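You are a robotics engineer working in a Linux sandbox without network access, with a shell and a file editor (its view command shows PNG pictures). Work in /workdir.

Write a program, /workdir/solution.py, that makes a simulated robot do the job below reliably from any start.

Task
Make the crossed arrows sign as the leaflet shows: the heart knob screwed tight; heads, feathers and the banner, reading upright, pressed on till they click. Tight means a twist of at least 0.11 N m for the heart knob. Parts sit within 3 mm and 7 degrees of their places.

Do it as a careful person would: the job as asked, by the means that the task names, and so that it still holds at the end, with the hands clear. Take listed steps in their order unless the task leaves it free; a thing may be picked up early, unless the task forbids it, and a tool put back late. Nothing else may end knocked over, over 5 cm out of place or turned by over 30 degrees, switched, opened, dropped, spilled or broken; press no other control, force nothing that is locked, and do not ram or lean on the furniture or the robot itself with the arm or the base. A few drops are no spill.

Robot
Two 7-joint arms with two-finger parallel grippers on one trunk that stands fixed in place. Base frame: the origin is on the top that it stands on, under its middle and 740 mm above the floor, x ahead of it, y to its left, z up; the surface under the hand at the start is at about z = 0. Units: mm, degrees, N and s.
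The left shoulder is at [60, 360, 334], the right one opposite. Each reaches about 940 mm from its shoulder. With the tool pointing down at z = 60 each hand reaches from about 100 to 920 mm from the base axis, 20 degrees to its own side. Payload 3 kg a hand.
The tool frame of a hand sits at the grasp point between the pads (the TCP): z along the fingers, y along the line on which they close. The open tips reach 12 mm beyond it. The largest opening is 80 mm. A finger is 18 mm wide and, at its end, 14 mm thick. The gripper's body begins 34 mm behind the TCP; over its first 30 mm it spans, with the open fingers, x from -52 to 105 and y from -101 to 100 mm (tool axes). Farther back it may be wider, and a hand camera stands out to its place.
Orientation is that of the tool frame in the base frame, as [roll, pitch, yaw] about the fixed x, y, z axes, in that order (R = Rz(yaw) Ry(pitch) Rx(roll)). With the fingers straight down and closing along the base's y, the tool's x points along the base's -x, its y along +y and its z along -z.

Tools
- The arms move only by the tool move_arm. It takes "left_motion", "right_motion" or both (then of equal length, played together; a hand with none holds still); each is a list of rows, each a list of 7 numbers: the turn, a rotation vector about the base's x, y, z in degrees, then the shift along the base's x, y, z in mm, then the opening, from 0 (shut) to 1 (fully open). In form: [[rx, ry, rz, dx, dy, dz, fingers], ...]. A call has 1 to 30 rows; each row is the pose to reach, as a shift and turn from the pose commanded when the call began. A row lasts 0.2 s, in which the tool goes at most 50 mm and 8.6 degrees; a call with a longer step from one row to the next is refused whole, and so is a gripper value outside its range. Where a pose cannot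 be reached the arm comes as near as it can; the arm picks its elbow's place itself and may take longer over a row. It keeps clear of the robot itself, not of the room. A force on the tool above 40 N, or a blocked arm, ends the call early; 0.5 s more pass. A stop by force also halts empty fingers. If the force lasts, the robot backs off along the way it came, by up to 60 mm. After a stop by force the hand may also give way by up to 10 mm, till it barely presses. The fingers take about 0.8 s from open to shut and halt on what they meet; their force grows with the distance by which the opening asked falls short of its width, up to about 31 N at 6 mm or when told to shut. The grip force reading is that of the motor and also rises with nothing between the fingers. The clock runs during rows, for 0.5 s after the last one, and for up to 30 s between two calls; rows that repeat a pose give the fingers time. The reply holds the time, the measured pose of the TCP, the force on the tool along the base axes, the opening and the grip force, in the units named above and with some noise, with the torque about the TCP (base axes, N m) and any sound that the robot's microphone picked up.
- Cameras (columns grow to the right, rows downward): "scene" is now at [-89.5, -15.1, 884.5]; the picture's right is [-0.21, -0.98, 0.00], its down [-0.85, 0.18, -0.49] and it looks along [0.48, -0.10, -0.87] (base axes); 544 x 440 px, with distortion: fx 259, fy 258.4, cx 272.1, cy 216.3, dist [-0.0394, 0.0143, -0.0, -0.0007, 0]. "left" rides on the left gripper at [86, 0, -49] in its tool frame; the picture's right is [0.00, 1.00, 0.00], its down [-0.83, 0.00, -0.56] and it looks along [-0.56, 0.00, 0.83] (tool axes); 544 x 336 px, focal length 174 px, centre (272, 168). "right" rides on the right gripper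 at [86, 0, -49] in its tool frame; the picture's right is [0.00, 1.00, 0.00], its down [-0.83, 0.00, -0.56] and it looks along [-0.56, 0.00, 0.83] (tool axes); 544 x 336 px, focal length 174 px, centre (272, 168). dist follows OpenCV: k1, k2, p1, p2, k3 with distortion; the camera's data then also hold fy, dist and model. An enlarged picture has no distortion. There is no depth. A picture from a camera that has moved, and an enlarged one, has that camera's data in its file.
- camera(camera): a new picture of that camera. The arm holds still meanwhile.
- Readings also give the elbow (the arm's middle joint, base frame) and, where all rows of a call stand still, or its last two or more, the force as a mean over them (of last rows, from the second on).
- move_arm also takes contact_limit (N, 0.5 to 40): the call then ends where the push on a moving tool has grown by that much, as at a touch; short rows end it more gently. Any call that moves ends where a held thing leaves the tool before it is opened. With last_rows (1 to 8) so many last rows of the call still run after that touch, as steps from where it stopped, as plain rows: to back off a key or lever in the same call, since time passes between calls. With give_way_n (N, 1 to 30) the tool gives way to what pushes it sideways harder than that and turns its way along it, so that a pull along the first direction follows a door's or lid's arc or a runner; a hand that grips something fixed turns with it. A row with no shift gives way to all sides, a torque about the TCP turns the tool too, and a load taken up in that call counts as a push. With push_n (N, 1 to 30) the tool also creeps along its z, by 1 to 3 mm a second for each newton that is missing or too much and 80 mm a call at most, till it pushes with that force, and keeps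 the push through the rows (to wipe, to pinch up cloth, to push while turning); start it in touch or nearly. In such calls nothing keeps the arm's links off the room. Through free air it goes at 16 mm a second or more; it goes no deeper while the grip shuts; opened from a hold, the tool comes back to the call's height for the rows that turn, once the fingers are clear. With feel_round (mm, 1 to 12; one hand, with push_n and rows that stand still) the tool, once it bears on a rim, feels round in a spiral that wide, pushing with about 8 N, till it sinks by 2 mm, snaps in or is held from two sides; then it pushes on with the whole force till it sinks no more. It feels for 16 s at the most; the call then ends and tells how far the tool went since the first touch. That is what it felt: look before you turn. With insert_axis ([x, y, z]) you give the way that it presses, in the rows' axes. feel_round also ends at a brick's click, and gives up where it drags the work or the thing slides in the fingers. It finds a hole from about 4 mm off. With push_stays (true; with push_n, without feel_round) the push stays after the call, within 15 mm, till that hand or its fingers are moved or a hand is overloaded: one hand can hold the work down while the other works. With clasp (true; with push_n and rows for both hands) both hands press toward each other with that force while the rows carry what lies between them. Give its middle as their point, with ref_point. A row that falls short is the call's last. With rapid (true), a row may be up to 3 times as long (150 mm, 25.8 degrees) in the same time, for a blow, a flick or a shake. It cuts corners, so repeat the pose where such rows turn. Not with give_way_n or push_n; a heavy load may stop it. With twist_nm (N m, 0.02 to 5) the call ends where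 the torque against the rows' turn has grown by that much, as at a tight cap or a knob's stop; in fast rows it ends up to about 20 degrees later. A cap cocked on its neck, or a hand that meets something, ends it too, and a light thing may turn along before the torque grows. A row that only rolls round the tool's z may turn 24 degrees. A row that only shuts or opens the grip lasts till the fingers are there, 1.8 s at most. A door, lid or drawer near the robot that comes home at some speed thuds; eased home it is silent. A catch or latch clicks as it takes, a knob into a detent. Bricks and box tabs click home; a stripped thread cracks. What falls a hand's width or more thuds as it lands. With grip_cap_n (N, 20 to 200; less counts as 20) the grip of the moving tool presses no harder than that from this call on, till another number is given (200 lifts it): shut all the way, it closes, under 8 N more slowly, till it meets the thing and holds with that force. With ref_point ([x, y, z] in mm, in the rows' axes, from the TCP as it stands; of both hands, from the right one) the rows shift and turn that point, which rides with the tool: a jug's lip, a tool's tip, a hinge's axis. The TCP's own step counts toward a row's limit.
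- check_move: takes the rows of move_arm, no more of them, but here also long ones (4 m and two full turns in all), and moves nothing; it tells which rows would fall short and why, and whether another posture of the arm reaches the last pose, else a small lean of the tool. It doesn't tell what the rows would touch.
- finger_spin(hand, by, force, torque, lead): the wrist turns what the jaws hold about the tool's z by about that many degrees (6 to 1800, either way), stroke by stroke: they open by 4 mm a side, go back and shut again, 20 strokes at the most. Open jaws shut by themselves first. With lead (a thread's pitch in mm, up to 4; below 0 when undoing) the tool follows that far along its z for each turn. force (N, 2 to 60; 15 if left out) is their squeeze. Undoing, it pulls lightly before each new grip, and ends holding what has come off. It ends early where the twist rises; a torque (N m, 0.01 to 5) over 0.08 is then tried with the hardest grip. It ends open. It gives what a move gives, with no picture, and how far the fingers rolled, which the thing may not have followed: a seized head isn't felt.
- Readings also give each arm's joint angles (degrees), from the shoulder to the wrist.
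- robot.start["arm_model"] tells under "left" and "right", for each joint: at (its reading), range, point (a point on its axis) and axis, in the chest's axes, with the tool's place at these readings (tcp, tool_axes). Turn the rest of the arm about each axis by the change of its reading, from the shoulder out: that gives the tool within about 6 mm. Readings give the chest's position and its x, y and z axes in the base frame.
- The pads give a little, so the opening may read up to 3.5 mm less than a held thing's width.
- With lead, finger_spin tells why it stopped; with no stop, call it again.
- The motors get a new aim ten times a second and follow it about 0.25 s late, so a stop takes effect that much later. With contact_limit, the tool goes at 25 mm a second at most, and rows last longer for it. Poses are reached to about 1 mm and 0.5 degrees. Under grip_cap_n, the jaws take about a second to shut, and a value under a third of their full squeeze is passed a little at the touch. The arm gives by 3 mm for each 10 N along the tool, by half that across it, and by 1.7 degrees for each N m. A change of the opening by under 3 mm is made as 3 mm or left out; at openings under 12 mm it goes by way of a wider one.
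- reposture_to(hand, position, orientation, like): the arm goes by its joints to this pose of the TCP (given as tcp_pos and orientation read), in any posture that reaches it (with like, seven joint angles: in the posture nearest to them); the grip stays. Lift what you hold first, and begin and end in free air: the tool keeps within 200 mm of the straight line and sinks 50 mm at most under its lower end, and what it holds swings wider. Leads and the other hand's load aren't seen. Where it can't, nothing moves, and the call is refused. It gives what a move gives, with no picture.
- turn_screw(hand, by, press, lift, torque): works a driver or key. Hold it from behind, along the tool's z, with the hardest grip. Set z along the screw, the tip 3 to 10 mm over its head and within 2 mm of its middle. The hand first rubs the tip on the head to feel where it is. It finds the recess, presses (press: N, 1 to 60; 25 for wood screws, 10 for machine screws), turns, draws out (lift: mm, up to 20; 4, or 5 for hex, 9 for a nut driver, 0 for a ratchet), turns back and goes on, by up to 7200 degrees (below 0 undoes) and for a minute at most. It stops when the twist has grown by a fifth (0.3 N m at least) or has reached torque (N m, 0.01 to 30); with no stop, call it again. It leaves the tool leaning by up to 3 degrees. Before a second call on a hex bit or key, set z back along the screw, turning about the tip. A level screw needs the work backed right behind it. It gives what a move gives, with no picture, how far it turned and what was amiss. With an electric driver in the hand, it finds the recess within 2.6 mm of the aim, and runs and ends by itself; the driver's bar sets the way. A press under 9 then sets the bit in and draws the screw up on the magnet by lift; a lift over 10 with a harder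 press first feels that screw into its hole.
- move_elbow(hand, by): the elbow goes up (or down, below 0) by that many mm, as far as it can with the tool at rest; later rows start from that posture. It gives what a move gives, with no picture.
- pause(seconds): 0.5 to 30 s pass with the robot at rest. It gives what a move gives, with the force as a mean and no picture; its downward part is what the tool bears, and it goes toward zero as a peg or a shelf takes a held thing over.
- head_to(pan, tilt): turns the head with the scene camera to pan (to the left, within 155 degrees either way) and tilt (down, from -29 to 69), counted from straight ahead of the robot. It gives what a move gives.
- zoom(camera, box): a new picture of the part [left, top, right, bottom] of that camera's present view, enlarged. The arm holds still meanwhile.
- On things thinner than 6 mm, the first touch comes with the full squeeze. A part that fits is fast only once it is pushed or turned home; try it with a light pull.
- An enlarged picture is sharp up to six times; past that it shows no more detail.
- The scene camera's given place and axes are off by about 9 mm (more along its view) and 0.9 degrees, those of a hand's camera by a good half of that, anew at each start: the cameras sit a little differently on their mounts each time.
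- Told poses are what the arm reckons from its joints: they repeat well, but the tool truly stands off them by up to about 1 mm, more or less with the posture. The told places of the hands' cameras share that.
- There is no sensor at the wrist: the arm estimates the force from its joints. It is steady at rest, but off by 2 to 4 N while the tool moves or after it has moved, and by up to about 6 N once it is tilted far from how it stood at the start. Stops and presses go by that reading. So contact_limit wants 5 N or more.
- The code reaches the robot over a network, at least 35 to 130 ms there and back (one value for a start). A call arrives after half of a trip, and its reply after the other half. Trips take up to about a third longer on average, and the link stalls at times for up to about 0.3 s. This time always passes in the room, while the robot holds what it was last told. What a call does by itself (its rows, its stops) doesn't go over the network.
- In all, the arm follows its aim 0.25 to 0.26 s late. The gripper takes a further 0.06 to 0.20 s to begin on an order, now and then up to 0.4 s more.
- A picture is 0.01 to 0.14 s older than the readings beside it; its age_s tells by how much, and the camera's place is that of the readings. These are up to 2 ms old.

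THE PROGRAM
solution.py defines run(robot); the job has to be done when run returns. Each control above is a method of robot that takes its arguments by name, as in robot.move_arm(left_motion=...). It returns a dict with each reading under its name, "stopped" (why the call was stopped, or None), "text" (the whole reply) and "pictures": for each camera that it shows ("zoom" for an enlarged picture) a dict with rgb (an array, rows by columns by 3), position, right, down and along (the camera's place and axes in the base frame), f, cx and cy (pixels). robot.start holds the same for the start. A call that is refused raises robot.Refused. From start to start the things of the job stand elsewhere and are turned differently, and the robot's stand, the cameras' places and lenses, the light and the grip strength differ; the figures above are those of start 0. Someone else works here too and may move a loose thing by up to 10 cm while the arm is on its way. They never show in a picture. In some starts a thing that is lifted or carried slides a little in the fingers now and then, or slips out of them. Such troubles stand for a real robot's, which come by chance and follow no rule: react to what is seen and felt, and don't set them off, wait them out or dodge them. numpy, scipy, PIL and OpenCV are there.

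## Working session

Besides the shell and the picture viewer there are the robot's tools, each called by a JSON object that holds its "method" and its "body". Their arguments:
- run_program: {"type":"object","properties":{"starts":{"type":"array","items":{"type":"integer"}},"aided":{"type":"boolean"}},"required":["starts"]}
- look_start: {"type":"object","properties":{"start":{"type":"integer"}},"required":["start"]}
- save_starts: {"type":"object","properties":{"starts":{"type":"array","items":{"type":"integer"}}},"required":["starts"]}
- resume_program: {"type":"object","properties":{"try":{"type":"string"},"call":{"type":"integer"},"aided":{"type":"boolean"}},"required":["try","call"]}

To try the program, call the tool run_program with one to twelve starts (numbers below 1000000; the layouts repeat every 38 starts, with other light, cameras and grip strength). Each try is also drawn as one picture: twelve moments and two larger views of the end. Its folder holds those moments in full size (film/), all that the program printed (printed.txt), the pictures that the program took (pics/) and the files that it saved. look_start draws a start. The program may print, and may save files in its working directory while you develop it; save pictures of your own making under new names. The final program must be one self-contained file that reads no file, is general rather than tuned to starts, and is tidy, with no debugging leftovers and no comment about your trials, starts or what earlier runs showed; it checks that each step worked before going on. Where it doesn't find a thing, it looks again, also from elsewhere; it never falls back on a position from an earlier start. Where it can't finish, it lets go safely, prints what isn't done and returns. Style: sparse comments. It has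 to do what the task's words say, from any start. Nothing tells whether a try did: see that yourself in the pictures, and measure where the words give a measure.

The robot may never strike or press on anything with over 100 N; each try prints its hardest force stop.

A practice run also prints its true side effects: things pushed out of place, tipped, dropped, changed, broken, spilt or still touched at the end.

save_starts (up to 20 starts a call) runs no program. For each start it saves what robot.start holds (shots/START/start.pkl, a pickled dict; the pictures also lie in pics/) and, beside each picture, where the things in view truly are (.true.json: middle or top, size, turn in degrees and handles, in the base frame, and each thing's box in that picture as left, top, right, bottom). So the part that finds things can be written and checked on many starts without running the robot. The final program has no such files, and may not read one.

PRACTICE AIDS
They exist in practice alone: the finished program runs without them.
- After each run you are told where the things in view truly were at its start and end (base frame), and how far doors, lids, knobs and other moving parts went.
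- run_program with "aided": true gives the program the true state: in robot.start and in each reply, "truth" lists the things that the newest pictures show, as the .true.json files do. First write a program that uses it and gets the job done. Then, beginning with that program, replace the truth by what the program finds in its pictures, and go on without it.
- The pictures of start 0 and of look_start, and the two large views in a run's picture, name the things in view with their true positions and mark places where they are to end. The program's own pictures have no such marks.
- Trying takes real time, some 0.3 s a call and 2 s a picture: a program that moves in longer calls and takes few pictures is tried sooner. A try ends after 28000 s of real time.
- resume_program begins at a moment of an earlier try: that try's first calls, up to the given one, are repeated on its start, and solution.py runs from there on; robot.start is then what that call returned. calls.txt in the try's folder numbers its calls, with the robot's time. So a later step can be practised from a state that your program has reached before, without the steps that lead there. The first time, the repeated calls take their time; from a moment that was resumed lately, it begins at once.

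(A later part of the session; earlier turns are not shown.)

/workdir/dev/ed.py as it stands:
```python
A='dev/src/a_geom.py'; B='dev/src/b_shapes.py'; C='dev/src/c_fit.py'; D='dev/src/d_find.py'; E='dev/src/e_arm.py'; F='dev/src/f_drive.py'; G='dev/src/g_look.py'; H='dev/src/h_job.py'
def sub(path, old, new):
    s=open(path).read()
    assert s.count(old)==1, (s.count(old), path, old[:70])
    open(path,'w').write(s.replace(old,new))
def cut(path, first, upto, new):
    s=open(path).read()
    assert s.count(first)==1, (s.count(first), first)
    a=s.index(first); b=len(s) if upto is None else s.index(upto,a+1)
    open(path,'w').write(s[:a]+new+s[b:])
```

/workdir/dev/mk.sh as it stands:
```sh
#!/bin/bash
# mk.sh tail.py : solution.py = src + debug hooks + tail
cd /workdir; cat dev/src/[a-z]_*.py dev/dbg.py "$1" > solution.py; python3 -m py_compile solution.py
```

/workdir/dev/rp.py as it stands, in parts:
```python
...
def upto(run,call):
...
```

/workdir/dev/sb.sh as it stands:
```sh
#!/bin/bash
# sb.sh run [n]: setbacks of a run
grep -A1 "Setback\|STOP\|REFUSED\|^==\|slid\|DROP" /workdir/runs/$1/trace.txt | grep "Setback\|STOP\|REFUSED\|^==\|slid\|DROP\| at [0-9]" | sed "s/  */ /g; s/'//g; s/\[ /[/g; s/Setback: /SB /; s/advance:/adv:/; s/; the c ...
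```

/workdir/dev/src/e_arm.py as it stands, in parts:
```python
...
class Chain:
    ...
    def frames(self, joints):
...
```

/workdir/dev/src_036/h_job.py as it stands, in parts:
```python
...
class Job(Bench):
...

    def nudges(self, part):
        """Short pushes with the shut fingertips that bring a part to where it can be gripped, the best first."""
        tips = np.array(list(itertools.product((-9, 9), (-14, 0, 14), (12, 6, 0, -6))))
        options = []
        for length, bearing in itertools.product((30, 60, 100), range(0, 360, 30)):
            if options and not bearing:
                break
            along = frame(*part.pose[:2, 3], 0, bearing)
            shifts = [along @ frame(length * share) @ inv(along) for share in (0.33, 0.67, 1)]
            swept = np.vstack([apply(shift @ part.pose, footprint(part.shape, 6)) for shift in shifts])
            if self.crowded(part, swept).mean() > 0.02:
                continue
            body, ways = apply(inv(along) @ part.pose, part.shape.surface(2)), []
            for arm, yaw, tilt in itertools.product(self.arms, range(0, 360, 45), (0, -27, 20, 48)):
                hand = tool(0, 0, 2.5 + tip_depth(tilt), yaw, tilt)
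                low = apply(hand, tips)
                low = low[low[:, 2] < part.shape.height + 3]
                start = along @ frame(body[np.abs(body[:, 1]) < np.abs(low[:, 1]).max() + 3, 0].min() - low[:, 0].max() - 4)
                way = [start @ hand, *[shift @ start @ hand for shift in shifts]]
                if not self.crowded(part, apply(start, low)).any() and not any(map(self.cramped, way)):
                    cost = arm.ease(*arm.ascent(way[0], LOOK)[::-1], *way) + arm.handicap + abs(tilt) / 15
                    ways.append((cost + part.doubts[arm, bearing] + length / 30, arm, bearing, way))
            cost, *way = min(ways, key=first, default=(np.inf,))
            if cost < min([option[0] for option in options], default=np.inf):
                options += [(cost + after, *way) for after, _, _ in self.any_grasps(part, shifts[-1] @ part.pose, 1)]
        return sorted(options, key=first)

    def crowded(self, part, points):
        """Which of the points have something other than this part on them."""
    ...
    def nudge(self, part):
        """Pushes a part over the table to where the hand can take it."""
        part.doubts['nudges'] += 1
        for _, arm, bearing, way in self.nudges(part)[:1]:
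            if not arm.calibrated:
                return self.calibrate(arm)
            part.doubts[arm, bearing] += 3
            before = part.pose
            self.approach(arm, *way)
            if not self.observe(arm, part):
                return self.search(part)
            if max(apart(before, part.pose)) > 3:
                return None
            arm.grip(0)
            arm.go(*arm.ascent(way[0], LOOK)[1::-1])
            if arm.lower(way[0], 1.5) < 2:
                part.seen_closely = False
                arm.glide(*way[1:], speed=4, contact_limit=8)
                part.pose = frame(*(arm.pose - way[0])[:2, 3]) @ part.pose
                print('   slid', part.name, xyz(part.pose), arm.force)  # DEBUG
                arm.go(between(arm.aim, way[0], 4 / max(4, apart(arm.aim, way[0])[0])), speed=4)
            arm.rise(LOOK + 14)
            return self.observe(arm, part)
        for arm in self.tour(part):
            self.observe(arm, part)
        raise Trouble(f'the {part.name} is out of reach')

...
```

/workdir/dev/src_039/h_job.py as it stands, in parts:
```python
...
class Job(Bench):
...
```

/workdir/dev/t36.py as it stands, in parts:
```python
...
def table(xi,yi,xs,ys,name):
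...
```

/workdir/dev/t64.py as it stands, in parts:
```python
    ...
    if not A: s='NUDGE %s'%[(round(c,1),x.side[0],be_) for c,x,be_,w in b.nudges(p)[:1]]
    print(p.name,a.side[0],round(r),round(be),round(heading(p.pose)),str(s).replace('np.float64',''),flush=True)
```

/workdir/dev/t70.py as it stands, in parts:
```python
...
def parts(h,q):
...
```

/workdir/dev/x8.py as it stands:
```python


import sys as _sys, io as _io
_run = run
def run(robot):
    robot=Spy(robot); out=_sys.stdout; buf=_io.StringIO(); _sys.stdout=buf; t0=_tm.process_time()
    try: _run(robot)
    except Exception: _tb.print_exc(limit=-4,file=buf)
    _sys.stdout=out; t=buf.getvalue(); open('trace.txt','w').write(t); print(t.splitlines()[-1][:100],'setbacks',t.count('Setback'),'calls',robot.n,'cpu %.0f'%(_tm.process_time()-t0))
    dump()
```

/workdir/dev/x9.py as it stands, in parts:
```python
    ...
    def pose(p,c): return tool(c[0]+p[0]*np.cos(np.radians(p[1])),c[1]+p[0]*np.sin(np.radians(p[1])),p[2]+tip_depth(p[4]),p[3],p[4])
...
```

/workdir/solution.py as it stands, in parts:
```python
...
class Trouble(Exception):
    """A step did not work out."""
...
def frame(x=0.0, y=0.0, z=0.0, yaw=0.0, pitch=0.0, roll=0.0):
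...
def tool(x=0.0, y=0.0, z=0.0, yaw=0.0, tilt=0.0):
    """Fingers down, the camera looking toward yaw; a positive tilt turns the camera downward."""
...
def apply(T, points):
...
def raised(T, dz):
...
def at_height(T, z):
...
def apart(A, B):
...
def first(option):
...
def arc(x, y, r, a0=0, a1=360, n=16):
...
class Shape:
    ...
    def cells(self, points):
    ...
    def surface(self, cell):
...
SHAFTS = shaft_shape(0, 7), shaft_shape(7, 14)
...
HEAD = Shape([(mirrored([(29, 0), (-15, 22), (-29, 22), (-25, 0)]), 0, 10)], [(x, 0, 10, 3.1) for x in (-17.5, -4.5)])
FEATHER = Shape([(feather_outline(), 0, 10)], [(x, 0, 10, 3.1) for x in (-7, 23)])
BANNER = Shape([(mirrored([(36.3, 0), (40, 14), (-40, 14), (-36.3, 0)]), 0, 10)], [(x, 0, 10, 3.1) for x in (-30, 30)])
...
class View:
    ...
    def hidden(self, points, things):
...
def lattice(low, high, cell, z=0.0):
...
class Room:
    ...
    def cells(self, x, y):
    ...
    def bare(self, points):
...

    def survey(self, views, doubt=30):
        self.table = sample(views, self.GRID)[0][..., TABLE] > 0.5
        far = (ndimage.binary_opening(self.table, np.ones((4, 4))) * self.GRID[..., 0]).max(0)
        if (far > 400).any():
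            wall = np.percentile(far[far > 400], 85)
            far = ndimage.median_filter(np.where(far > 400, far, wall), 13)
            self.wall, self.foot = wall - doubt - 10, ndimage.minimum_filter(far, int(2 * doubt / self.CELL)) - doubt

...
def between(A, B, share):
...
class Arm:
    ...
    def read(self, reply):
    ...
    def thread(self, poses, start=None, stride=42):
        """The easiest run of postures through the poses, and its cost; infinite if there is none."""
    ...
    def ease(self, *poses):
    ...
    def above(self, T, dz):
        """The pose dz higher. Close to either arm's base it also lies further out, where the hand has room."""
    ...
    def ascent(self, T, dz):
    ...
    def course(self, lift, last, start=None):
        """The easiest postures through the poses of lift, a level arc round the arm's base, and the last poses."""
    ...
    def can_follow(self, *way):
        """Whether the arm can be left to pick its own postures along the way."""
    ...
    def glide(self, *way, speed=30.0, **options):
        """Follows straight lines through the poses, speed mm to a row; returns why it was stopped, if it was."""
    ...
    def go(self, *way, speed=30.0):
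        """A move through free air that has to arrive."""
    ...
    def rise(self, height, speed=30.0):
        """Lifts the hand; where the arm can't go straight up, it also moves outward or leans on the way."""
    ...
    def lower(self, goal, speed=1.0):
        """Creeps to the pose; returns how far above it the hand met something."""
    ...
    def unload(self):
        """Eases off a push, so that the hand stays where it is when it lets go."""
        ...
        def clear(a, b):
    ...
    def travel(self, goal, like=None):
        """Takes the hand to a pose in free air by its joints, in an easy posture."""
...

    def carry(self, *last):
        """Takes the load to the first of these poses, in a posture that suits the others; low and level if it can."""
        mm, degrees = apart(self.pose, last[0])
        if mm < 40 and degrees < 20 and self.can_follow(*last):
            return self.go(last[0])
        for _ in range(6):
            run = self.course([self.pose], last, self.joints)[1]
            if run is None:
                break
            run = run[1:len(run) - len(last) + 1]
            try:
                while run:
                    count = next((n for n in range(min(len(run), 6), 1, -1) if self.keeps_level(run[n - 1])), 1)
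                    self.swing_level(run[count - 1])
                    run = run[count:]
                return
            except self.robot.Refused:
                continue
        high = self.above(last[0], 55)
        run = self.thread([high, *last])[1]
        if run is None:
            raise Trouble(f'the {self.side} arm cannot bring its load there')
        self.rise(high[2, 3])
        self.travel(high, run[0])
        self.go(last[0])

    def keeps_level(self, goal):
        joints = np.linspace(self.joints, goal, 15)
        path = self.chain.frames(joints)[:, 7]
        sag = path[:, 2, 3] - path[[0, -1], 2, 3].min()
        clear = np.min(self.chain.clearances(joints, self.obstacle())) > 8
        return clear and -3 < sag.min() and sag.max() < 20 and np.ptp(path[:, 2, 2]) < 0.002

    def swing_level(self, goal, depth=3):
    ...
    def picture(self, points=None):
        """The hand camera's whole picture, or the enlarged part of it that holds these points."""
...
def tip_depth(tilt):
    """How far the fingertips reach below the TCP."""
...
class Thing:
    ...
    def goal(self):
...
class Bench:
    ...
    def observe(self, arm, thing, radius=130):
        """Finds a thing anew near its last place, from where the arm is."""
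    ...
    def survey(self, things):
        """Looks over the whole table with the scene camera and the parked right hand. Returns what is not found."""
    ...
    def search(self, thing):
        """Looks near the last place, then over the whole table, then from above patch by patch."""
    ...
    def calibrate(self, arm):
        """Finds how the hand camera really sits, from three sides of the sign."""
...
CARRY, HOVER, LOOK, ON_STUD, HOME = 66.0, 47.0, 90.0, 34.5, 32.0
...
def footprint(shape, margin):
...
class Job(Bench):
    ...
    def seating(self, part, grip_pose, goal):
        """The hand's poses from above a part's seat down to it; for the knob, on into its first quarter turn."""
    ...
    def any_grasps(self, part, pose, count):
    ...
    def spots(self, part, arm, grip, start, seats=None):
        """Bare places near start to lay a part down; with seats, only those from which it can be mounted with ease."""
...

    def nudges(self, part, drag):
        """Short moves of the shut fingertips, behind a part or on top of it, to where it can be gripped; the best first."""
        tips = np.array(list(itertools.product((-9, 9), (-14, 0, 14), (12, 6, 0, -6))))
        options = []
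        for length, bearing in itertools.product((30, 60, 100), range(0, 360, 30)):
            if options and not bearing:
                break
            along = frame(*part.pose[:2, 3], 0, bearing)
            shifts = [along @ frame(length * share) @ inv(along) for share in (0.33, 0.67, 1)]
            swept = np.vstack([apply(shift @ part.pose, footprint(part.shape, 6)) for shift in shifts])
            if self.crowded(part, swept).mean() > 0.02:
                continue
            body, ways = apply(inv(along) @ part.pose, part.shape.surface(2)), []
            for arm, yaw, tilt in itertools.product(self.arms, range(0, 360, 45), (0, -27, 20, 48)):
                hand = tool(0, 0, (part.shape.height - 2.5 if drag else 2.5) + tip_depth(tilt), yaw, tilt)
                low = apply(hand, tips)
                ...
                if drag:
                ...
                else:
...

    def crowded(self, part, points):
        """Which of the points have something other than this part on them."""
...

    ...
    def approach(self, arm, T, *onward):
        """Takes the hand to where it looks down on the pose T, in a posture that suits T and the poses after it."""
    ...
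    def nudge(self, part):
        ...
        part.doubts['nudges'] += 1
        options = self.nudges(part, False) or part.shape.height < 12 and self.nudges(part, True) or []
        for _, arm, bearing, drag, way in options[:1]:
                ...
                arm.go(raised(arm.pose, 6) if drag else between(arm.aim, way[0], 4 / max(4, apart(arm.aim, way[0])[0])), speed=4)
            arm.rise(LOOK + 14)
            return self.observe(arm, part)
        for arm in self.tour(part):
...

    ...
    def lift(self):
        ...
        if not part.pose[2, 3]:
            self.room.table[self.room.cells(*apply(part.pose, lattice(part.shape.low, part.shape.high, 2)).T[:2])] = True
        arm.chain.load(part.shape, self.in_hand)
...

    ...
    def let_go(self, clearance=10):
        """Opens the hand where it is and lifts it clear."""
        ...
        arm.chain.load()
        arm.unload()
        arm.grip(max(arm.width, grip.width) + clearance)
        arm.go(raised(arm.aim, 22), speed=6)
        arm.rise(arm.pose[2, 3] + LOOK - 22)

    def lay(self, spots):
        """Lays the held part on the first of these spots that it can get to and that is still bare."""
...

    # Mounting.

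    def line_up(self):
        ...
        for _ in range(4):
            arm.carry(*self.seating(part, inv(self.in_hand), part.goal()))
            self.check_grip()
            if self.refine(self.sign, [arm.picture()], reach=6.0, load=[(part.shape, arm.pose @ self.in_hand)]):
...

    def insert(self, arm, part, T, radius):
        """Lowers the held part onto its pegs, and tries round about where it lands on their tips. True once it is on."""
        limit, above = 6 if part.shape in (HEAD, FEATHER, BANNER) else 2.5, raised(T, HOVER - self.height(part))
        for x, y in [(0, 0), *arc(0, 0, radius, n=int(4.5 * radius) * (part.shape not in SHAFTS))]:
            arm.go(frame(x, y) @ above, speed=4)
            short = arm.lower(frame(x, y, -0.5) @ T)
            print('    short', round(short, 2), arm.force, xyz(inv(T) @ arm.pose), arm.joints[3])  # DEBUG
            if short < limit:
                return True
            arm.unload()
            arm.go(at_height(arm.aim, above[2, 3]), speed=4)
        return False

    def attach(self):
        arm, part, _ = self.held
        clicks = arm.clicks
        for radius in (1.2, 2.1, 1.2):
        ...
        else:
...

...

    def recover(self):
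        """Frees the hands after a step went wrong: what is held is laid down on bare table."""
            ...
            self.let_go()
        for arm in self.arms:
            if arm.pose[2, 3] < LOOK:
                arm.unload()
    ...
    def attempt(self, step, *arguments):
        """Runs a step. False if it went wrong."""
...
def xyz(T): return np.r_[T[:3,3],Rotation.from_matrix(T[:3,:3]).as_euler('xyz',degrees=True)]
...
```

```bash
cd /workdir; python3 - <<'E'
exec(open('dev/ed.py').read())
cut(H,"    def nudges(self, part, drag):","    def crowded(",'''    def nudges(self, part):
        """Pushes with the shut fingertips that bring a part to where it can be gripped; the best first."""
        tips = np.array(list(itertools.product((-9, 9), (-14, 0, 14), (12, 6, 0, -6))))
        options, best = [], np.inf
        for length, bearing in itertools.product((30, 60, 100), range(0, 360, 30)):
            along = frame(*part.pose[:2, 3], 0, bearing)
            shifts = [along @ frame(length * share) @ inv(along) for share in (0.33, 0.67, 1)]
            swept = np.vstack([apply(shift @ part.pose, footprint(part.shape, 6)) for shift in shifts])
            if best < length / 30 + 4 or self.crowded(part, swept).mean() > 0.02:
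                continue
            body, ways = apply(inv(along) @ part.pose, part.shape.surface(2)), []
            for arm, yaw, tilt in itertools.product(self.arms, range(0, 360, 45), (0, -27, 20, 48)):
                hand = tool(0, 0, 2.5 + tip_depth(tilt), yaw, tilt)
                low = apply(hand, tips)
                low = low[low[:, 2] < part.shape.height + 3]
                start = along @ frame(body[np.abs(body[:, 1]) < np.abs(low[:, 1]).max() + 3, 0].min() - low[:, 0].max() - 4)
                way = [start @ hand, *[shift @ start @ hand for shift in shifts]]
                if not self.crowded(part, apply(start, low)).any() and not any(map(self.cramped, way)):
                    cost = arm.ease(*arm.ascent(way[0], LOOK)[::-1], *way) + arm.handicap + abs(tilt) / 15
                    ways.append((cost + part.doubts[arm, bearing] + length / 30, arm, bearing, way))
            cost, *way = min(ways, key=first, default=(np.inf,))
            for after, _, _ in self.any_grasps(part, shifts[-1] @ part.pose, 1) if cost < best else []:
                print('   option', length, bearing, way[0].side, round(cost, 1), round(after, 1))  # DEBUG
                options.append((cost + after, *way))
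                best = min(best, cost + after)
        return sorted(options, key=first)

''')
cut(H,"        options = self.nudges(part, False) or","            arm.rise(LOOK + 14)\n            return self.observe(arm, part)",'''        for _, arm, bearing, way in self.nudges(part)[:1]:
            if not arm.calibrated:
                return self.calibrate(arm)
            part.doubts[arm, bearing] += 3
            before = part.pose
            self.approach(arm, *way)
            if not self.observe(arm, part):
                return self.search(part)
            if max(apart(before, part.pose)) > 3:
                return None
            arm.grip(0)
            arm.go(*arm.ascent(way[0], LOOK)[1::-1])
            if arm.lower(way[0], 1.5) < 2:
                part.seen_closely = False
                arm.glide(*way[1:], speed=4, contact_limit=8)
                part.pose = frame(*(arm.pose - way[0])[:2, 3]) @ part.pose
                print('   slid', part.name, xyz(part.pose), arm.force)  # DEBUG
                arm.go(between(arm.aim, way[0], 4 / max(4, apart(arm.aim, way[0])[0])), speed=4)
''')
# insertion: also shafts try round about, from just above where they landed
cut(H,"    def insert(self, arm, part, T, radius):","    def attach(self):",'''    def insert(self, arm, part, T, radius):
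        """Lowers the held part into its seat, and tries round about where it lands on something. True once it is on."""
        limit, height = 6 if part.shape in (HEAD, FEATHER, BANNER) else 2.5, HOVER - self.height(part)
        ring = arc(0, 0, radius * (0.6 if part.shape in SHAFTS else 1), n=int(4.5 * radius))
        for x, y in [(0, 0), *ring]:
            arm.go(frame(x, y, height) @ T, speed=4)
            short = arm.lower(frame(x, y, -0.5) @ T)
            print('    short', round(short, 2), arm.force, xyz(inv(T) @ arm.pose), arm.joints[3])  # DEBUG
            if short < limit:
                return True
            arm.unload()
            height = min(short + 5, HOVER - self.height(part))
            arm.go(at_height(arm.aim, T[2, 3] + height), speed=4)
        return False

''')
cut(H,"    def lay(self, spots):","    # Mounting.",'''    def vacant(self, spot):
        """Checks by eye that a spot under the held part is still bare."""
        arm, part, _ = self.held
        before = self.room.table.copy()
        view, points = arm.picture(), apply(spot, footprint(part.shape, 5))
        seen = points[~view.hidden(points, [(part.shape, raised(arm.pose @ self.in_hand, dz)) for dz in (-4, 0, 4)])]
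        taken = seen[~self.room.bare(seen)]
        self.room.table |= before
        if len(taken) > 0.15 * len(points):
            self.room.note(taken, False)
        return len(taken) <= 0.15 * len(points)

    def lay(self, spots):
        """Lays the held part on the first of these spots that it can get to, carried level if that can be done."""
        arm, part, _ = self.held
        for carry, options in zip((arm.carry, arm.hoist), itertools.tee(spots)):
            for spot in options:
                T = spot @ inv(self.in_hand)
                free = self.room.bare(apply(spot, footprint(part.shape, 5))).mean() > 0.85
                if free and carry(raised(T, CARRY), T) and self.vacant(spot):
                    arm.go(raised(T, 30))
                    arm.lower(raised(T, -0.3))
                    return self.let_go()
        raise Trouble(f'there is no room to lay down the {part.name}')

''')
sub(H,"            self.room.table[self.room.cells(*apply(part.pose, lattice(part.shape.low, part.shape.high, 2)).T[:2])] = True","            self.room.note(apply(part.pose, lattice(part.shape.low, part.shape.high, 2)), True)")
sub(E,"    def survey(self, views, doubt=30):","    def note(self, points, bare):\n        self.table[self.cells(points[..., 0], points[..., 1])] = bare\n\n    def survey(self, views, doubt=30):")
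sub(H,"            arm.carry(*self.seating(part, inv(self.in_hand), part.goal()))\n","            way = self.seating(part, inv(self.in_hand), part.goal())\n            if not (arm.carry(*way) or arm.hoist(*way)):\n                raise Trouble(f'the {arm.side} arm cannot bring the {part.name} to its seat')\n")
cut(F,"    def carry(self, *last):","    def keeps_level(",'''    def carry(self, *last):
        """Takes the load, low and level, to the first of these poses in a posture that suits the others. False if it can't."""
        mm, degrees = apart(self.pose, last[0])
        if mm < 40 and degrees < 20 and self.can_follow(*last):
            self.go(last[0])
            return True
        for _ in range(6):
            run = self.course([self.pose], last, self.joints)[1]
            if run is None:
                break
            run = run[1:len(run) - len(last) + 1]
            try:
                while run:
                    count = next((n for n in range(min(len(run), 6), 1, -1) if self.keeps_level(run[n - 1])), 1)
                    self.swing_level(run[count - 1])
                    run = run[count:]
                return True
            except self.robot.Refused:
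                continue
        return False

    def hoist(self, *last):
        """Like carry, but higher up and by any way that is clear."""
        high = self.above(last[0], 55)
        run = self.thread([high, *last])[1]
        if run:
            self.rise(high[2, 3])
            self.travel(high, run[0])
            self.go(last[0])
        return bool(run)

''')
cut(H,"    def recover(self):","        for arm in self.arms:\n            if arm.pose[2, 3] < LOOK:",'''    def put_down(self):
        arm, part, grip = self.held
        arm.rise(CARRY + grip.pose[2, 3], 8)
        self.lay(itertools.islice(self.spots(part, arm, grip, arm.pose @ self.in_hand), 40))

    def aloft(self):
        arm, part, grip = self.held
        return arm.width > 5 and arm.pose[2, 3] > grip.pose[2, 3] + 5 and not part.placed

    def recover(self):
        """Frees the hands after a step went wrong: what is held is laid on bare table, or else set down where it is."""
        for _ in range(3):
            if self.held and self.aloft():
                self.attempt(self.put_down)
        if self.held:
            arm, _, grip = self.held
            if self.aloft():
                self.attempt(arm.lower, at_height(arm.pose, grip.pose[2, 3]))
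            self.let_go()
''')
sub(H,"        arm.unload()\n        arm.grip(max(arm.width, grip.width) + clearance)\n","        self.attempt(arm.unload)\n        arm.grip(max(arm.width, grip.width) + clearance)\n")
E
dev/mk.sh dev/x8.py; cd dev; cat > t76.py <<'E'
from rp import *
import time
job,g,L,fr=upto('040_start203',int(sys.argv[1]))
n={}; exec(compile(open('/workdir/solution.py').read(),'s','exec'),n)
import types
src=open('/workdir/solution.py').read(); a=src.index('    def nudges(self, part)'); b=src.index('    def crowded(')
exec('class X:\n'+src[a:b],g); g['Job'].nudges=g['X'].nudges
p=job.parts[4]; print(fr.keys(),g['xyz'](p.pose)); t=time.time(); o=job.nudges(p); print([(round(c,1),a.side,b) for c,a,b,w in o],time.time()-t)
E
python3 t76.py 362 2>&1 | sed 's/np.float64//g' | cut -c1-400
```

```text
dict_keys(['upto', 'work', '<genexpr>', 'complete', 'attempt', 'advance', 'search', 'tour', 'calibrate', 'observe', 'picture', 'f']) [149.  282.1   0.    0.    0.  -69.9]
[] 18.405190467834473
```

```bash
cd /workdir/dev; python3 cl.py 040_start203 366 384 | grep -v check_move | cut -c1-100; python3 t76.py 374 2>&1 | sed 's/np.float64//g' | cut -c1-400
```

```text
366 camera right 
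367 repo r t465   | 190.5 210.5 190.2 | -180 -0 -60 | q 43 20 36 118 -16 46 -32 | F 1 1 -1 w80.0  
368 camera right 
369 zoom right 
370 repo r t488   | 209.5 205.9 107.5 | -180 27 -30 | q 26 35 44 123 7 28 -92 | F 1 1 -1 w80.0  
371 camera right 
372 zoom right 
373 move r t490 2  | 209.7 206.0 107.0 | -180 27 -30 | q 26 35 44 123 7 28 -92 | F -0 1 -0 w0.0  
375 move r t491 4  | 164.6 251.8 45.4 | -180 27 -30 | q 39 46 37 115 3 22 -86 | F 2 1 -1 w0.0  
377 move r t496 21 {'contact_limit': 8} | 160.5 256.3 17.7 | -180 27 -30 | q 41 50 36 113 2 20 -86 |
379 move r t498 9 {'contact_limit': 8} | 175.5 282.3 16.9 | -180 27 -30 | q 43 53 34 106 1 24 -86 | 
381 move r t500 3  | 173.8 278.4 17.0 | -180 27 -30 | q 43 52 35 107 1 24 -86 | F -0 2 -3 w0.0  
383 move r t502 5  | 234.8 234.4 104.3 | -180 27 -30 | q 30 39 41 115 6 32 -91 | F -0 2 -1 w0.0  
384 camera right 
dict_keys(['upto', 'work', '<genexpr>', 'complete', 'attempt', 'advance', 'nudge', 'go', 'glide', 'can_follow', 'f']) [177.4 285.8   0.    0.    0.  -70.3]
   option 30 60 right 4.6 6.9
   option 30 240 right 5.3 7.2
   option 60 60 right 6.1 4.9
   option 60 240 right 6.4 3.3
   option 100 60 right 7.1 3.9
[((9.8), 'right', 240), ((11.0), 'right', 60), ((11.1), 'right', 60), ((11.5), 'right', 60), ((12.5), 'right', 240)] 46.3397696018219
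```

```bash
cd /workdir; cat > dev/x14.py <<'E'

_insert, _forced = Job.insert, Counter()
def _i(self, arm, part, T, radius):
    _forced[part.name] += 1
    if _forced[part.name] == 1:
        arm.go(raised(T, CARRY - self.height(part)), speed=8)
        raise Trouble('FORCED')
    if _forced[part.name] == 2 and part.shape in SHAFTS:
        a = np.random.default_rng().uniform(0, 6.28); T = frame(0.9 * np.cos(a), 0.9 * np.sin(a)) @ T
    return _insert(self, arm, part, T, radius)
Job.insert = _i
E
cat dev/x8.py >> dev/x14.py; dev/mk.sh dev/x14.py
```

```text
(no output)
```

{"method": "run_program", "body": {"starts": [279,76,59,82]}}

```text
start 279: the program ran to its end; ended at 1287 s after 1195 calls; force stops 0; side effects: none; picture: runs/042_start279/film.png
truly, at the start (base frame, mm): round sign middle [360.0, 11.0, 21.0], turned 3.0 degrees; white arrow shaft middle [411.0, 220.0, 12.0], turned 11.0 degrees; brown arrow shaft middle [361.0, -223.0, 12.0], turned 151.0 degrees; white arrow head middle [177.0, 34.0, 5.0], turned 169.0 degrees; white arrow feather middle [111.0, 158.0, 5.0], turned -116.0 degrees; brown arrow head middle [179.0, 286.0, 5.0], turned -70.0 degrees; brown arrow feather middle [344.0, -356.0, 5.0], turned 145.0 degrees; heart knob middle [150.0, -103.0, 13.0], turned -51.0 degrees; word banner middle [467.0, -351.0, 5.0], turned -62.0 degrees; light switch rocker middle [734.0, -450.0, 453.0], turned to 7.0 degrees (shut -7.0, open 7.0); leaflet middle [632.0, -15.0, 133.0], turned -90.0 degrees
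truly, at the end (base frame, mm): round sign middle [366.0, 13.0, 21.0], turned 1.0 degrees; white arrow shaft middle [366.0, 13.0, 29.0], turned 46.0 degrees; brown arrow shaft middle [366.0, 13.0, 29.0], turned 136.0 degrees; white arrow head middle [432.0, 82.0, 37.0], turned 46.0 degrees; white arrow feather middle [307.0, -48.0, 37.0], turned 46.0 degrees; brown arrow head middle [297.0, 79.0, 37.0], turned 136.0 degrees; brown arrow feather middle [427.0, -46.0, 37.0], turned 136.0 degrees; heart knob middle [366.0, 11.0, 45.0], turned 2.0 degrees; word banner middle [368.0, -79.0, 23.0], turned 1.0 degrees; red short wedge block middle [421.0, 433.0, 9.0], turned -3.0 degrees; pink long wedge block middle [428.0, 506.0, 9.0], turned 4.0 degrees; pink slim slant block middle [283.0, 431.0, 9.0], turned 4.0 degrees; red square block middle [283.0, 504.0, 9.0], turned -178.0 degrees; white square block middle [428.0, 577.0, 9.0], turned -176.0 degrees; teal wide slant block middle [283.0, 577.0, 9.0], turned -176.0 degrees
truly, parts that move: light switch rocker turns from -7 (shut) to 7 (open) degrees: 7 at the start, 7 to 7 on the way, 7 at the end
The sign is finished. setbacks 9 calls 1195 cpu 162

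start 76: the program ran to its end; ended at 1247 s after 1062 calls; force stops 0; side effects: none; picture: runs/042_start76/film.png
truly, at the start (base frame, mm): round sign middle [332.0, -38.0, 21.0], turned -87.0 degrees; white arrow shaft middle [290.0, 140.0, 12.0], turned -166.0 degrees; brown arrow shaft middle [332.0, -218.0, 12.0], turned 2.0 degrees; white arrow head middle [196.0, -312.0, 5.0], turned -54.0 degrees; white arrow feather middle [543.0, 300.0, 5.0], turned -99.0 degrees; brown arrow head middle [256.0, 288.0, 5.0], turned 144.0 degrees; brown arrow feather middle [325.0, -429.0, 5.0], turned 17.0 degrees; heart knob middle [628.0, -403.0, 13.0], turned -134.0 degrees; word banner middle [343.0, -339.0, 5.0], turned 26.0 degrees; leaflet middle [628.0, -63.0, 133.0], turned -90.0 degrees; light switch rocker middle [734.0, -500.0, 453.0], turned to 7.0 degrees (shut -7.0, open 7.0)
truly, at the end (base frame, mm): round sign middle [336.0, -42.0, 21.0], turned -92.0 degrees; white arrow shaft middle [336.0, -42.0, 30.0], turned -46.0 degrees; brown arrow shaft middle [335.0, -42.0, 29.0], turned 44.0 degrees; white arrow head middle [402.0, -111.0, 37.0], turned -46.0 degrees; white arrow feather middle [277.0, 20.0, 37.0], turned -46.0 degrees; brown arrow head middle [404.0, 24.0, 37.0], turned 44.0 degrees; brown arrow feather middle [274.0, -101.0, 37.0], turned 44.0 degrees; heart knob middle [334.0, -42.0, 45.0], turned -86.0 degrees; word banner middle [244.0, -39.0, 23.0], turned -91.0 degrees; pink long wedge block middle [428.0, 456.0, 9.0], turned 4.0 degrees; red short wedge block middle [421.0, 383.0, 9.0], turned -3.0 degrees; white square block middle [428.0, 527.0, 9.0], turned -176.0 degrees; red square block middle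 [283.0, 454.0, 9.0], turned -178.0 degrees; pink slim slant block middle [283.0, 381.0, 9.0], turned 4.0 degrees; teal wide slant block middle [283.0, 527.0, 9.0], turned -176.0 degrees
truly, parts that move: light switch rocker turns from -7 (shut) to 7 (open) degrees: 7 at the start, 7 to 7 on the way, 7 at the end
The sign is finished. setbacks 9 calls 1062 cpu 119

start 59: the program ran to its end; ended at 1258 s after 1132 calls; force stops 0; side effects: none; picture: runs/042_start59/film.png
truly, at the start (base frame, mm): round sign middle [366.0, -37.0, 21.0], turned 0.0 degrees; white arrow shaft middle [379.0, 278.0, 12.0], turned -154.0 degrees; brown arrow shaft middle [539.0, -304.0, 12.0], turned 74.0 degrees; white arrow head middle [288.0, -317.0, 5.0], turned -102.0 degrees; white arrow feather middle [368.0, 160.0, 5.0], turned -73.0 degrees; brown arrow head middle [166.0, 42.0, 5.0], turned 147.0 degrees; brown arrow feather middle [354.0, -218.0, 5.0], turned -45.0 degrees; heart knob middle [313.0, -411.0, 13.0], turned 113.0 degrees; word banner middle [394.0, -329.0, 5.0], turned -122.0 degrees; leaflet middle [625.0, 43.0, 133.0], turned -88.0 degrees; light switch rocker middle [734.0, -450.0, 453.0], turned to 7.0 degrees (shut -7.0, open 7.0)
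truly, at the end (base frame, mm): round sign middle [369.0, -43.0, 21.0], turned -5.0 degrees; white arrow shaft middle [369.0, -43.0, 29.0], turned 40.0 degrees; brown arrow shaft middle [369.0, -42.0, 29.0], turned 130.0 degrees; white arrow head middle [443.0, 18.0, 37.0], turned 40.0 degrees; white arrow feather middle [304.0, -97.0, 37.0], turned 40.0 degrees; brown arrow head middle [308.0, 31.0, 37.0], turned 130.0 degrees; brown arrow feather middle [423.0, -108.0, 37.0], turned 130.0 degrees; heart knob middle [369.0, -44.0, 45.0], turned -3.0 degrees; word banner middle [361.0, -134.0, 23.0], turned -5.0 degrees; red short wedge block middle [421.0, 433.0, 9.0], turned -3.0 degrees; pink long wedge block middle [428.0, 506.0, 9.0], turned 4.0 degrees; pink slim slant block middle [283.0, 431.0, 9.0], turned 4.0 degrees; red square block middle [283.0, 504.0, 9.0], turned -178.0 degrees; white square block middle [428.0, 577.0, 9.0], turned -176.0 degrees; teal wide slant block middle [283.0, 577.0, 9.0], turned -176.0 degrees
truly, parts that move: light switch rocker turns from -7 (shut) to 7 (open) degrees: 7 at the start, 7 to 7 on the way, 7 at the end
The sign is finished. setbacks 10 calls 1132 cpu 133

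start 82: the program ran to its end; ended at 1247 s after 1102 calls; force stops 1, the hardest at 40 N; side effects: none; picture: runs/042_start82/film.png
truly, at the start (base frame, mm): round sign middle [374.0, -13.0, 21.0], turned -84.0 degrees; white arrow shaft middle [202.0, 182.0, 12.0], turned 179.0 degrees; brown arrow shaft middle [377.0, -191.0, 12.0], turned 1.0 degrees; white arrow head middle [304.0, -303.0, 5.0], turned -120.0 degrees; white arrow feather middle [400.0, 230.0, 5.0], turned -76.0 degrees; brown arrow head middle [268.0, 337.0, 5.0], turned 94.0 degrees; brown arrow feather middle [404.0, -308.0, 5.0], turned 28.0 degrees; heart knob middle [358.0, -417.0, 13.0], turned 49.0 degrees; word banner middle [210.0, -224.0, 5.0], turned -119.0 degrees; leaflet middle [632.0, 8.0, 133.0], turned -91.0 degrees; light switch rocker middle [734.0, -450.0, 453.0], turned to 7.0 degrees (shut -7.0, open 7.0); red short wedge block middle [421.0, 433.0, 9.0], turned -3.0 degrees
truly, at the end (base frame, mm): round sign middle [378.0, -12.0, 21.0], turned -85.0 degrees; white arrow shaft middle [378.0, -12.0, 29.0], turned -40.0 degrees; brown arrow shaft middle [378.0, -12.0, 29.0], turned 50.0 degrees; white arrow head middle [451.0, -74.0, 37.0], turned -40.0 degrees; white arrow feather middle [313.0, 43.0, 37.0], turned -40.0 degrees; brown arrow head middle [440.0, 61.0, 37.0], turned 50.0 degrees; brown arrow feather middle [323.0, -77.0, 37.0], turned 50.0 degrees; heart knob middle [377.0, -12.0, 45.0], turned -84.0 degrees; word banner middle [286.0, -19.0, 23.0], turned -86.0 degrees; red short wedge block middle [421.0, 433.0, 9.0], turned -3.0 degrees; pink long wedge block middle [428.0, 506.0, 9.0], turned 4.0 degrees; pink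 slim slant block middle [283.0, 431.0, 9.0], turned 4.0 degrees; red square block middle [283.0, 504.0, 9.0], turned -178.0 degrees; white square block middle [428.0, 577.0, 9.0], turned -176.0 degrees; teal wide slant block middle [283.0, 577.0, 9.0], turned -176.0 degrees
truly, parts that move: light switch rocker turns from -7 (shut) to 7 (open) degrees: 7 at the start, 7 to 7 on the way, 7 at the end
The sign is finished. setbacks 12 calls 1102 cpu 147
```

```bash
cd /workdir/dev; for r in 279 76 59 82; do echo "# $r"; ./sb.sh 042_start$r 60 | grep -v "FORCED\|^==\|^$" | cut -c1-170 | head -12; grep "twist\|turned\|on stud" ../runs/042_start$r/trace.txt | sed 's/  */ /g' | cut -c1-130; grep -A0 "short" ../runs/042_start$r/trace.txt | awk '{printf "%s ", $2}'; echo; done
```

```text
# 279
slid brown head [149. 233.9 0. 0. 0. -70.5] [0.3 1.2 -0.8]
SB the seat of the banner is not to be seen. at 1129 [adv:2009, attach:1725, line_up:1694]
 twist [43. 45. 61.] [-1.1 -1.4 10.9] 42.6
 on stud [ 0.3 -0.1 30.6 -0. 0. 0.8] 0.94
14.37 14.27 0.57  7.05 6.95 6.25 6.95 6.75 6.65  7.15 6.95 6.85 7.25 0.25  -0.43  8.26 8.26 8.16 8.16 8.06 8.26  8.36 8.66 0.56  8.12 8.12 7.82 0.32  1.16  0.43  0.96 
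# 76
REFUSED 27 repo [251. 116. 104.] [-59. 37. 92. 166. -70. 40. -67.] 
REFUSED 28 repo [251. 116. 104.] [-58. 46. 90. 165. -76. 48. -64.] 
REFUSED 29 repo [251. 116. 104.] [-61. 28. 96. 167. -62. 32. -71.] 
REFUSED 33 repo [309. 144. 104.] [-65. 31. 90. 163. -64. 35. -81.] 
REFUSED 34 repo [309. 144. 104.] [-67. 23. 93. 164. -56. 29. -86.] 
REFUSED 35 repo [309. 144. 104.] [-65. 39. 89. 162. -71. 42. -77.] 
REFUSED 41 repo [309. 144. 81.] [-54. 24. 78. 163. -64. 26. -80.] 
REFUSED 42 repo [309. 144. 81.] [-51. 18. 77. 164. -56. 21. -86.] 
REFUSED 43 repo [309. 144. 81.] [-56. 32. 79. 162. -71. 33. -76.] 
REFUSED 45 repo [309. 144. 65.] [-40. 19. 65. 162. -62. 20. -80.] 
REFUSED 172 repo [306. 185. 104.] [-79. 32. 96. 168. -66. 35. -53.] 
REFUSED 173 repo [306. 185. 104.] [-82. 24. 101. 169. -58. 28. -58.] 
 twist [57. 40. 47.] [-1.2 2.6 9.4] 42.1
 on stud [ 0.5 0. 30.8 -0.3 0. 4.9] 0.96
0.49  6.67 6.57 6.07 0.17  0.61  0.55  1.23  1.24  0.64  0.25 
# 59
STOP 222 move_arm stopped in row 7 (left hand): the held thing left the tool
SB the left hand did not arrive (stopped in row 7 (left hand): the held thing left the tool). at 222 [adv:2006, lift:1597, go:856]
REFUSED 228 repo [105. -107. 104.] [85. 12. -0. 143. 0. 25. -140.] 
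REFUSED 229 repo [105. -107. 104.] [96. 12. -10. 143. 5. 25. -144.] 
SB the white feather has slid too far in the fingers. at 856 [adv:2009, attach:1725, line_up:1690, weigh_up:1629]
 twist [46. 56. 46.] [0.3 2.3 7.7] 42.8
 on stud [ 0.4 0.1 31.2 0. 0.1 1.8] 0.97
14.61 14.11 0.81  6.97 6.67 6.97 6.87 6.57 6.67  6.88 6.98 6.78 0.78  -0.28  0.61  1.22  1.39  1.28  1.18 
# 82
STOP 95 repo stopped (right hand): the held thing left the tool
SB the right arm was stopped (stopped (right hand): the held thing left the tool). at 95 [adv:2009, attach:1725, line_up:1675, carry:989, swing_level:1023, swing:954]
REFUSED 126 repo [160. 60. 80.] [-29. 36. 81. 163. -76. 37. -73.] 
REFUSED 128 repo [166. 60. 80.] [-33. 50. 82. 162. -83. 50. -72.] 
REFUSED 129 repo [139. 75. 80.] [-30. 28. 84. 167. -72. 29. -73.] 
REFUSED 130 repo [139. 75. 80.] [-33. 43. 83. 166. -82. 43. -68.] 
REFUSED 131 repo [139. 75. 80.] [-30. 21. 85. 168. -65. 23. -77.] 
REFUSED 132 repo [166. 58. 80.] [-33. 53. 81. 162. -84. 52. -73.] 
REFUSED 133 repo [166. 58. 80.] [-33. 53. 81. 162. -84. 52. -73.] 
REFUSED 134 repo [166. 58. 80.] [-33. 53. 81. 162. -84. 52. -73.] 
REFUSED 135 repo [166. 58. 80.] [-33. 53. 81. 162. -84. 52. -73.] 
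REFUSED 136 repo [166. 58. 80.] [-33. 53. 81. 162. -84. 52. -73.] 
 twist [56. 47. 49.] [-2.7 0.5 13.6] 42.1
 on stud [-0. 0.2 31. -0.1 -0. 1.5] 0.98
14.95 1.15  7.11 6.91 6.71 6.81 6.91 0.81  -0.1  0.62  0.85  1.42  1.08  0.72 
```

```bash
cd /workdir/dev; python3 t69.py; cat > t77.py <<'E'
from t70 import *
np.set_printoptions(precision=0,suppress=True,linewidth=200)
seen=set()
for d,k,h,ok,like,cur,got,w,pos in rows:
    q=got if ok else like
    if np.abs(like-cur).max()>35 or not (q[2]>60 and q[4]<-40 and q[3]>158): continue
    F=A[h].chain.frames(q)[0]; P=parts(h,q[None])[0]
    key=(h,ok,tuple((q/7).round()))
    if key in seen: continue
    seen.add(key); print(h[0],'ok ' if ok else 'REF',q.round().astype(int),'elb',F[3,:3,3].astype(int),'wr',F[4,:3,3].astype(int),'tcp',F[7,:3,3].astype(int),P.astype(int),d[-8:],k)
E
python3 t77.py | sed 's/  */ /g; s/\[ /[/g' | sort | awk 'NR%2==0' | head -70
```

```text
15243 393
l REF [-15 18 76 164 -56 21 9] elb [193 313 628] wr [178 120 286] tcp [140 39 79] [140 232 26 67 63 122] _start82 159
l REF [-23 30 83 166 -73 32 -157] elb [247 351 601] wr [170 129 286] tcp [114 60 79] [160 195 37 52 50 115] _start82 195
l REF [-24 37 83 165 -78 38 -155] elb [274 367 580] wr [172 127 286] tcp [114 60 79] [160 195 37 55 49 113] _start82 187
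l REF [-26 43 83 165 -81 44 -153] elb [298 383 555] wr [174 125 286] tcp [114 60 79] [160 195 37 57 48 112] _start82 189
l REF [-26 45 81 162 -81 45 21] elb [304 390 548] wr [194 118 286] tcp [139 48 80] [133 241 35 72 56 114] _start82 157
l REF [-28 18 63 169 -46 57 13] elb [212 358 622] wr [236 216 257] tcp [188 290 50] [4 374 175 27 61 207] start165 421
l REF [-28 59 82 164 -88 58 -152] elb [341 417 488] wr [175 124 286] tcp [114 60 79] [160 195 37 59 47 111] _start82 191
l REF [-30 21 85 168 -65 23 -77] elb [203 346 627] wr [181 151 286] tcp [139 74 79] [112 219 43 38 49 137] _start82 131
l REF [-30 68 82 164 -92 67 -152] elb [359 436 438] wr [175 124 286] tcp [114 60 79] [160 195 37 59 48 111] _start82 192
l REF [-33 50 82 162 -83 50 -72] elb [315 428 526] wr [215 133 286] tcp [166 60 79] [137 210 68 71 53 130] _start82 128
l REF [-35 19 70 167 -45 61 12] elb [210 370 623] wr [248 208 268] tcp [203 282 60] [21 374 178 44 63 204] start165 417
l REF [-36 23 92 169 -64 26 -78] elb [208 365 624] wr [180 152 295] tcp [139 74 88] [112 219 47 36 48 138] _start82 177
l REF [-38 43 92 166 -73 45 -75] elb [278 424 567] wr [189 137 314] tcp [142 63 107] [128 211 59 52 50 127] _start82 179
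l REF [-40 19 65 162 -62 20 -81] elb [213 390 620] wr [301 232 272] tcp [308 144 65] [142 362 229 80 46 224] _start76 43
l REF [-41 27 73 166 -51 67 17] elb [235 408 605] wr [255 209 266] tcp [203 282 60] [21 374 178 43 59 204] start165 416
l REF [-42 38 96 168 -70 40 -75] elb [253 422 589] wr [184 150 314] tcp [139 74 107] [115 221 58 39 50 135] _start82 174
l REF [-43 61 98 168 -76 63 -72] elb [313 486 496] wr [187 148 341] tcp [139 74 134] [120 225 73 44 52 133] _start82 166
l REF [-44 48 99 169 -71 51 -75] elb [277 459 555] wr [184 150 332] tcp [139 74 125] [118 223 70 41 50 135] _start82 168
l REF [-45 34 74 166 -57 73 21] elb [255 442 582] wr [261 210 265] tcp [203 282 60] [21 375 178 43 56 205] start165 415
l REF [-46 33 92 164 -64 36 -45] elb [236 424 601] wr [233 156 314] tcp [207 70 107] [128 265 120 62 66 156] _start82 205
l REF [-47 44 91 165 -74 46 -42] elb [271 464 560] wr [235 160 313] tcp [201 77 107] [119 266 118 60 65 157] _start82 203
l REF [-48 25 96 165 -57 30 -50] elb [207 400 622] wr [226 158 314] tcp [207 70 107] [128 265 120 57 67 158] _start82 206
l REF [-48 47 92 166 -76 49 -50] elb [276 476 549] wr [226 165 313] tcp [190 84 107] [109 258 113 50 67 157] _start82 200
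l REF [-50 47 78 163 -61 86 24] elb [276 495 537] wr [281 202 275] tcp [217 275 72] [39 376 182 60 54 203] start165 412
l REF [-51 33 109 170 -58 37 -82] elb [213 426 614] wr [174 155 332] tcp [139 74 125] [118 223 70 37 45 142] _start82 170
l REF [-54 24 78 163 -64 26 -80] elb [210 428 615] wr [301 232 287] tcp [308 144 80] [144 362 231 71 46 223] _start76 40
l REF [-56 32 79 162 -71 33 -76] elb [226 462 595] wr [307 232 287] tcp [309 144 80] [144 362 231 76 49 223] _start76 43
l REF [-59 27 83 163 -65 30 -80] elb [210 449 609] wr [302 232 295] tcp [309 144 88] [144 363 233 69 47 223] 8_start0 45
l REF [-60 35 83 162 -72 37 -76] elb [225 483 586] wr [307 232 295] tcp [309 144 88] [144 363 233 74 49 223] 8_start0 44
l REF [-66 25 92 164 -58 30 -85] elb [188 446 621] wr [294 231 310] tcp [309 144 103] [145 363 236 63 44 222] _start76 34
l REF [-66 41 89 162 -71 44 -77] elb [221 514 571] wr [306 232 312] tcp [309 144 105] [145 364 237 72 49 222] 8_start0 50
l REF [-67 23 93 164 -56 29 -86] elb [183 438 626] wr [292 230 310] tcp [309 144 103] [145 363 236 61 43 222] _start76 34
l REF [-67 25 88 167 -66 28 -47] elb [189 452 618] wr [283 253 293] tcp [290 165 86] [100 398 226 43 66 231] start279 175
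l REF [-68 24 84 167 -68 26 -51] elb [188 455 618] wr [292 272 287] tcp [305 184 80] [99 420 248 46 67 245] _start76 180
l REF [-69 10 92 170 -44 14 -67] elb [154 378 645] wr [269 265 287] tcp [305 184 80] [99 420 248 28 56 243] _start76 183
l REF [-77 27 94 172 -71 28 -45] elb [171 473 619] wr [261 272 293] tcp [266 184 86] [69 407 218 17 65 238] start279 167
l REF [-89 20 89 170 -64 22 -93] elb [144 467 630] wr [293 345 288] tcp [334 268 81] [114 493 323 31 40 295] _start98 431
l REF [-95 10 99 172 -47 14 -105] elb [137 410 647] wr [277 335 288] tcp [334 268 81] [114 493 323 19 35 290] _start98 433
l ok [-108 15 112 172 -45 19 -106] elb [117 432 647] wr [281 336 303] tcp [339 270 96] [119 499 330 27 35 291] _start98 430
l ok [-14 17 68 160 -49 21 -95] elb [196 315 627] wr [223 119 287] tcp [206 33 80] [180 197 104 94 39 137] _start82 124
l ok [-14 25 74 159 -63 27 11] elb [229 319 610] wr [190 99 286] tcp [146 21 80] [162 216 18 91 62 109] _start82 154
l ok [-20 33 78 161 -71 33 16] elb [261 347 591] wr [193 109 286] tcp [143 35 80] [148 229 26 81 59 111] _start82 156
l ok [-22 33 79 161 -72 33 4] elb [260 353 591] wr [195 114 286] tcp [144 40 79] [157 236 44 77 67 115] _start82 149
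l ok [-24 41 88 160 -70 44 -148] elb [283 369 571] wr [177 91 314] tcp [126 20 107] [201 160 12 87 45 96] _start82 186
l ok [-29 37 80 161 -75 38 -76] elb [277 388 576] wr [219 129 286] tcp [174 53 79] [148 205 77 77 49 131] _start82 127
l ok [-36 18 68 159 -51 22 -66] elb [208 373 624] wr [306 198 286] tcp [322 111 79] [161 365 229 98 57 208] 7_start0 44
l ok [-36 36 87 159 -66 40 -67] elb [261 402 587] wr [233 121 314] tcp [201 38 107] [161 209 107 89 56 134] _start82 199
l ok [-40 35 88 160 -65 38 -49] elb [252 413 592] wr [242 136 314] tcp [213 51 107] [148 246 120 83 67 146] _start82 202
l ok [-42 54 73 159 -54 86 37] elb [312 481 501] wr [280 175 257] tcp [180 241 67] [49 346 135 53 46 190] start203 460
l ok [-43 21 74 161 -60 24 -18] elb [213 394 620] wr [294 202 287] tcp [298 115 79] [156 353 181 82 64 204] _start73 453
l ok [-45 29 78 164 -51 71 16] elb [235 422 601] wr [268 201 278] tcp [217 275 72] [39 376 182 61 60 202] start165 414
l ok [-48 14 76 165 -48 18 -91] elb [181 375 636] wr [285 228 287] tcp [308 144 80] [143 361 230 61 40 222] _start76 42
l ok [-50 24 77 160 -59 28 -50] elb [214 420 615] wr [314 218 293] tcp [326 131 86] [149 382 243 89 67 219] start279 169
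l ok [-52 21 111 171 -51 25 -87] elb [172 378 639] wr [166 158 314] tcp [139 75 107] [114 221 58 32 42 146] _start82 175
l ok [-52 42 85 159 -54 86 18] elb [257 479 565] wr [297 187 305] tcp [242 260 100] [75 381 194 59 58 198] start165 410
l ok [-55 28 114 171 -53 33 -86] elb [191 415 627] wr [168 157 332] tcp [139 75 125] [118 224 70 36 43 145] _start82 171
l ok [-61 41 83 161 -76 42 -74] elb [237 508 564] wr [311 232 295] tcp [309 144 88] [144 362 233 77 51 223] 8_start0 47
l ok [-62 21 88 164 -55 26 -54] elb [186 423 628] wr [295 231 302] tcp [313 146 95] [130 391 239 63 66 224] start279 178
l ok [-70 29 96 164 -58 35 -52] elb [187 468 614] wr [299 231 321] tcp [313 145 114] [133 394 243 67 67 223] start279 179
l ok [-72 23 75 161 -61 25 -161] elb [179 469 617] wr [340 330 287] tcp [383 254 80] [178 472 304 81 53 296] _start59 248
l ok [-75 33 102 164 -57 40 -53] elb [178 491 608] wr [297 231 339] tcp [313 145 131] [137 396 248 68 67 223] start279 180
l ok [-76 19 105 166 -46 27 -93] elb [158 422 639] wr [282 228 320] tcp [309 145 113] [146 365 239 57 40 221] 8_start0 53
l ok [-80 30 108 165 -51 38 -57] elb [160 482 619] wr [291 230 348] tcp [313 145 141] [139 397 252 68 64 223] start279 181
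l ok [-84 36 113 165 -51 44 -90] elb [152 510 608] wr [288 230 368] tcp [309 144 161] [158 371 256 71 42 223] 8_start0 70
l ok [-89 36 120 165 -45 45 -93] elb [133 511 613] wr [283 229 384] tcp [309 144 178] [164 374 263 77 40 223] 8_start0 71
r ok [-134 -17 119 164 -112 -17 95] elb [204 -313 623] wr [305 -437 264] tcp [292 -350 57] [16 537 270 -6 37 320] start148 526
r ok [-134 -18 118 164 -114 -18 95] elb [206 -312 621] wr [307 -446 266] tcp [293 -359 59] [18 546 269 -3 37 323] start148 492
r ok [-134 -18 120 164 -113 -17 96] elb [204 -312 622] wr [308 -436 264] tcp [292 -349 57] [16 537 269 -3 37 320] start148 528
r ok [-136 -16 122 162 -124 -17 18] elb [202 -320 625] wr [324 -436 270] tcp [290 -354 63] [24 588 274 17 62 323] start148 452
r ok [-143 -15 128 162 -124 -14 18] elb [203 -333 625] wr [318 -438 265] tcp [288 -355 58] [21 588 282 19 63 328] start148 522
```

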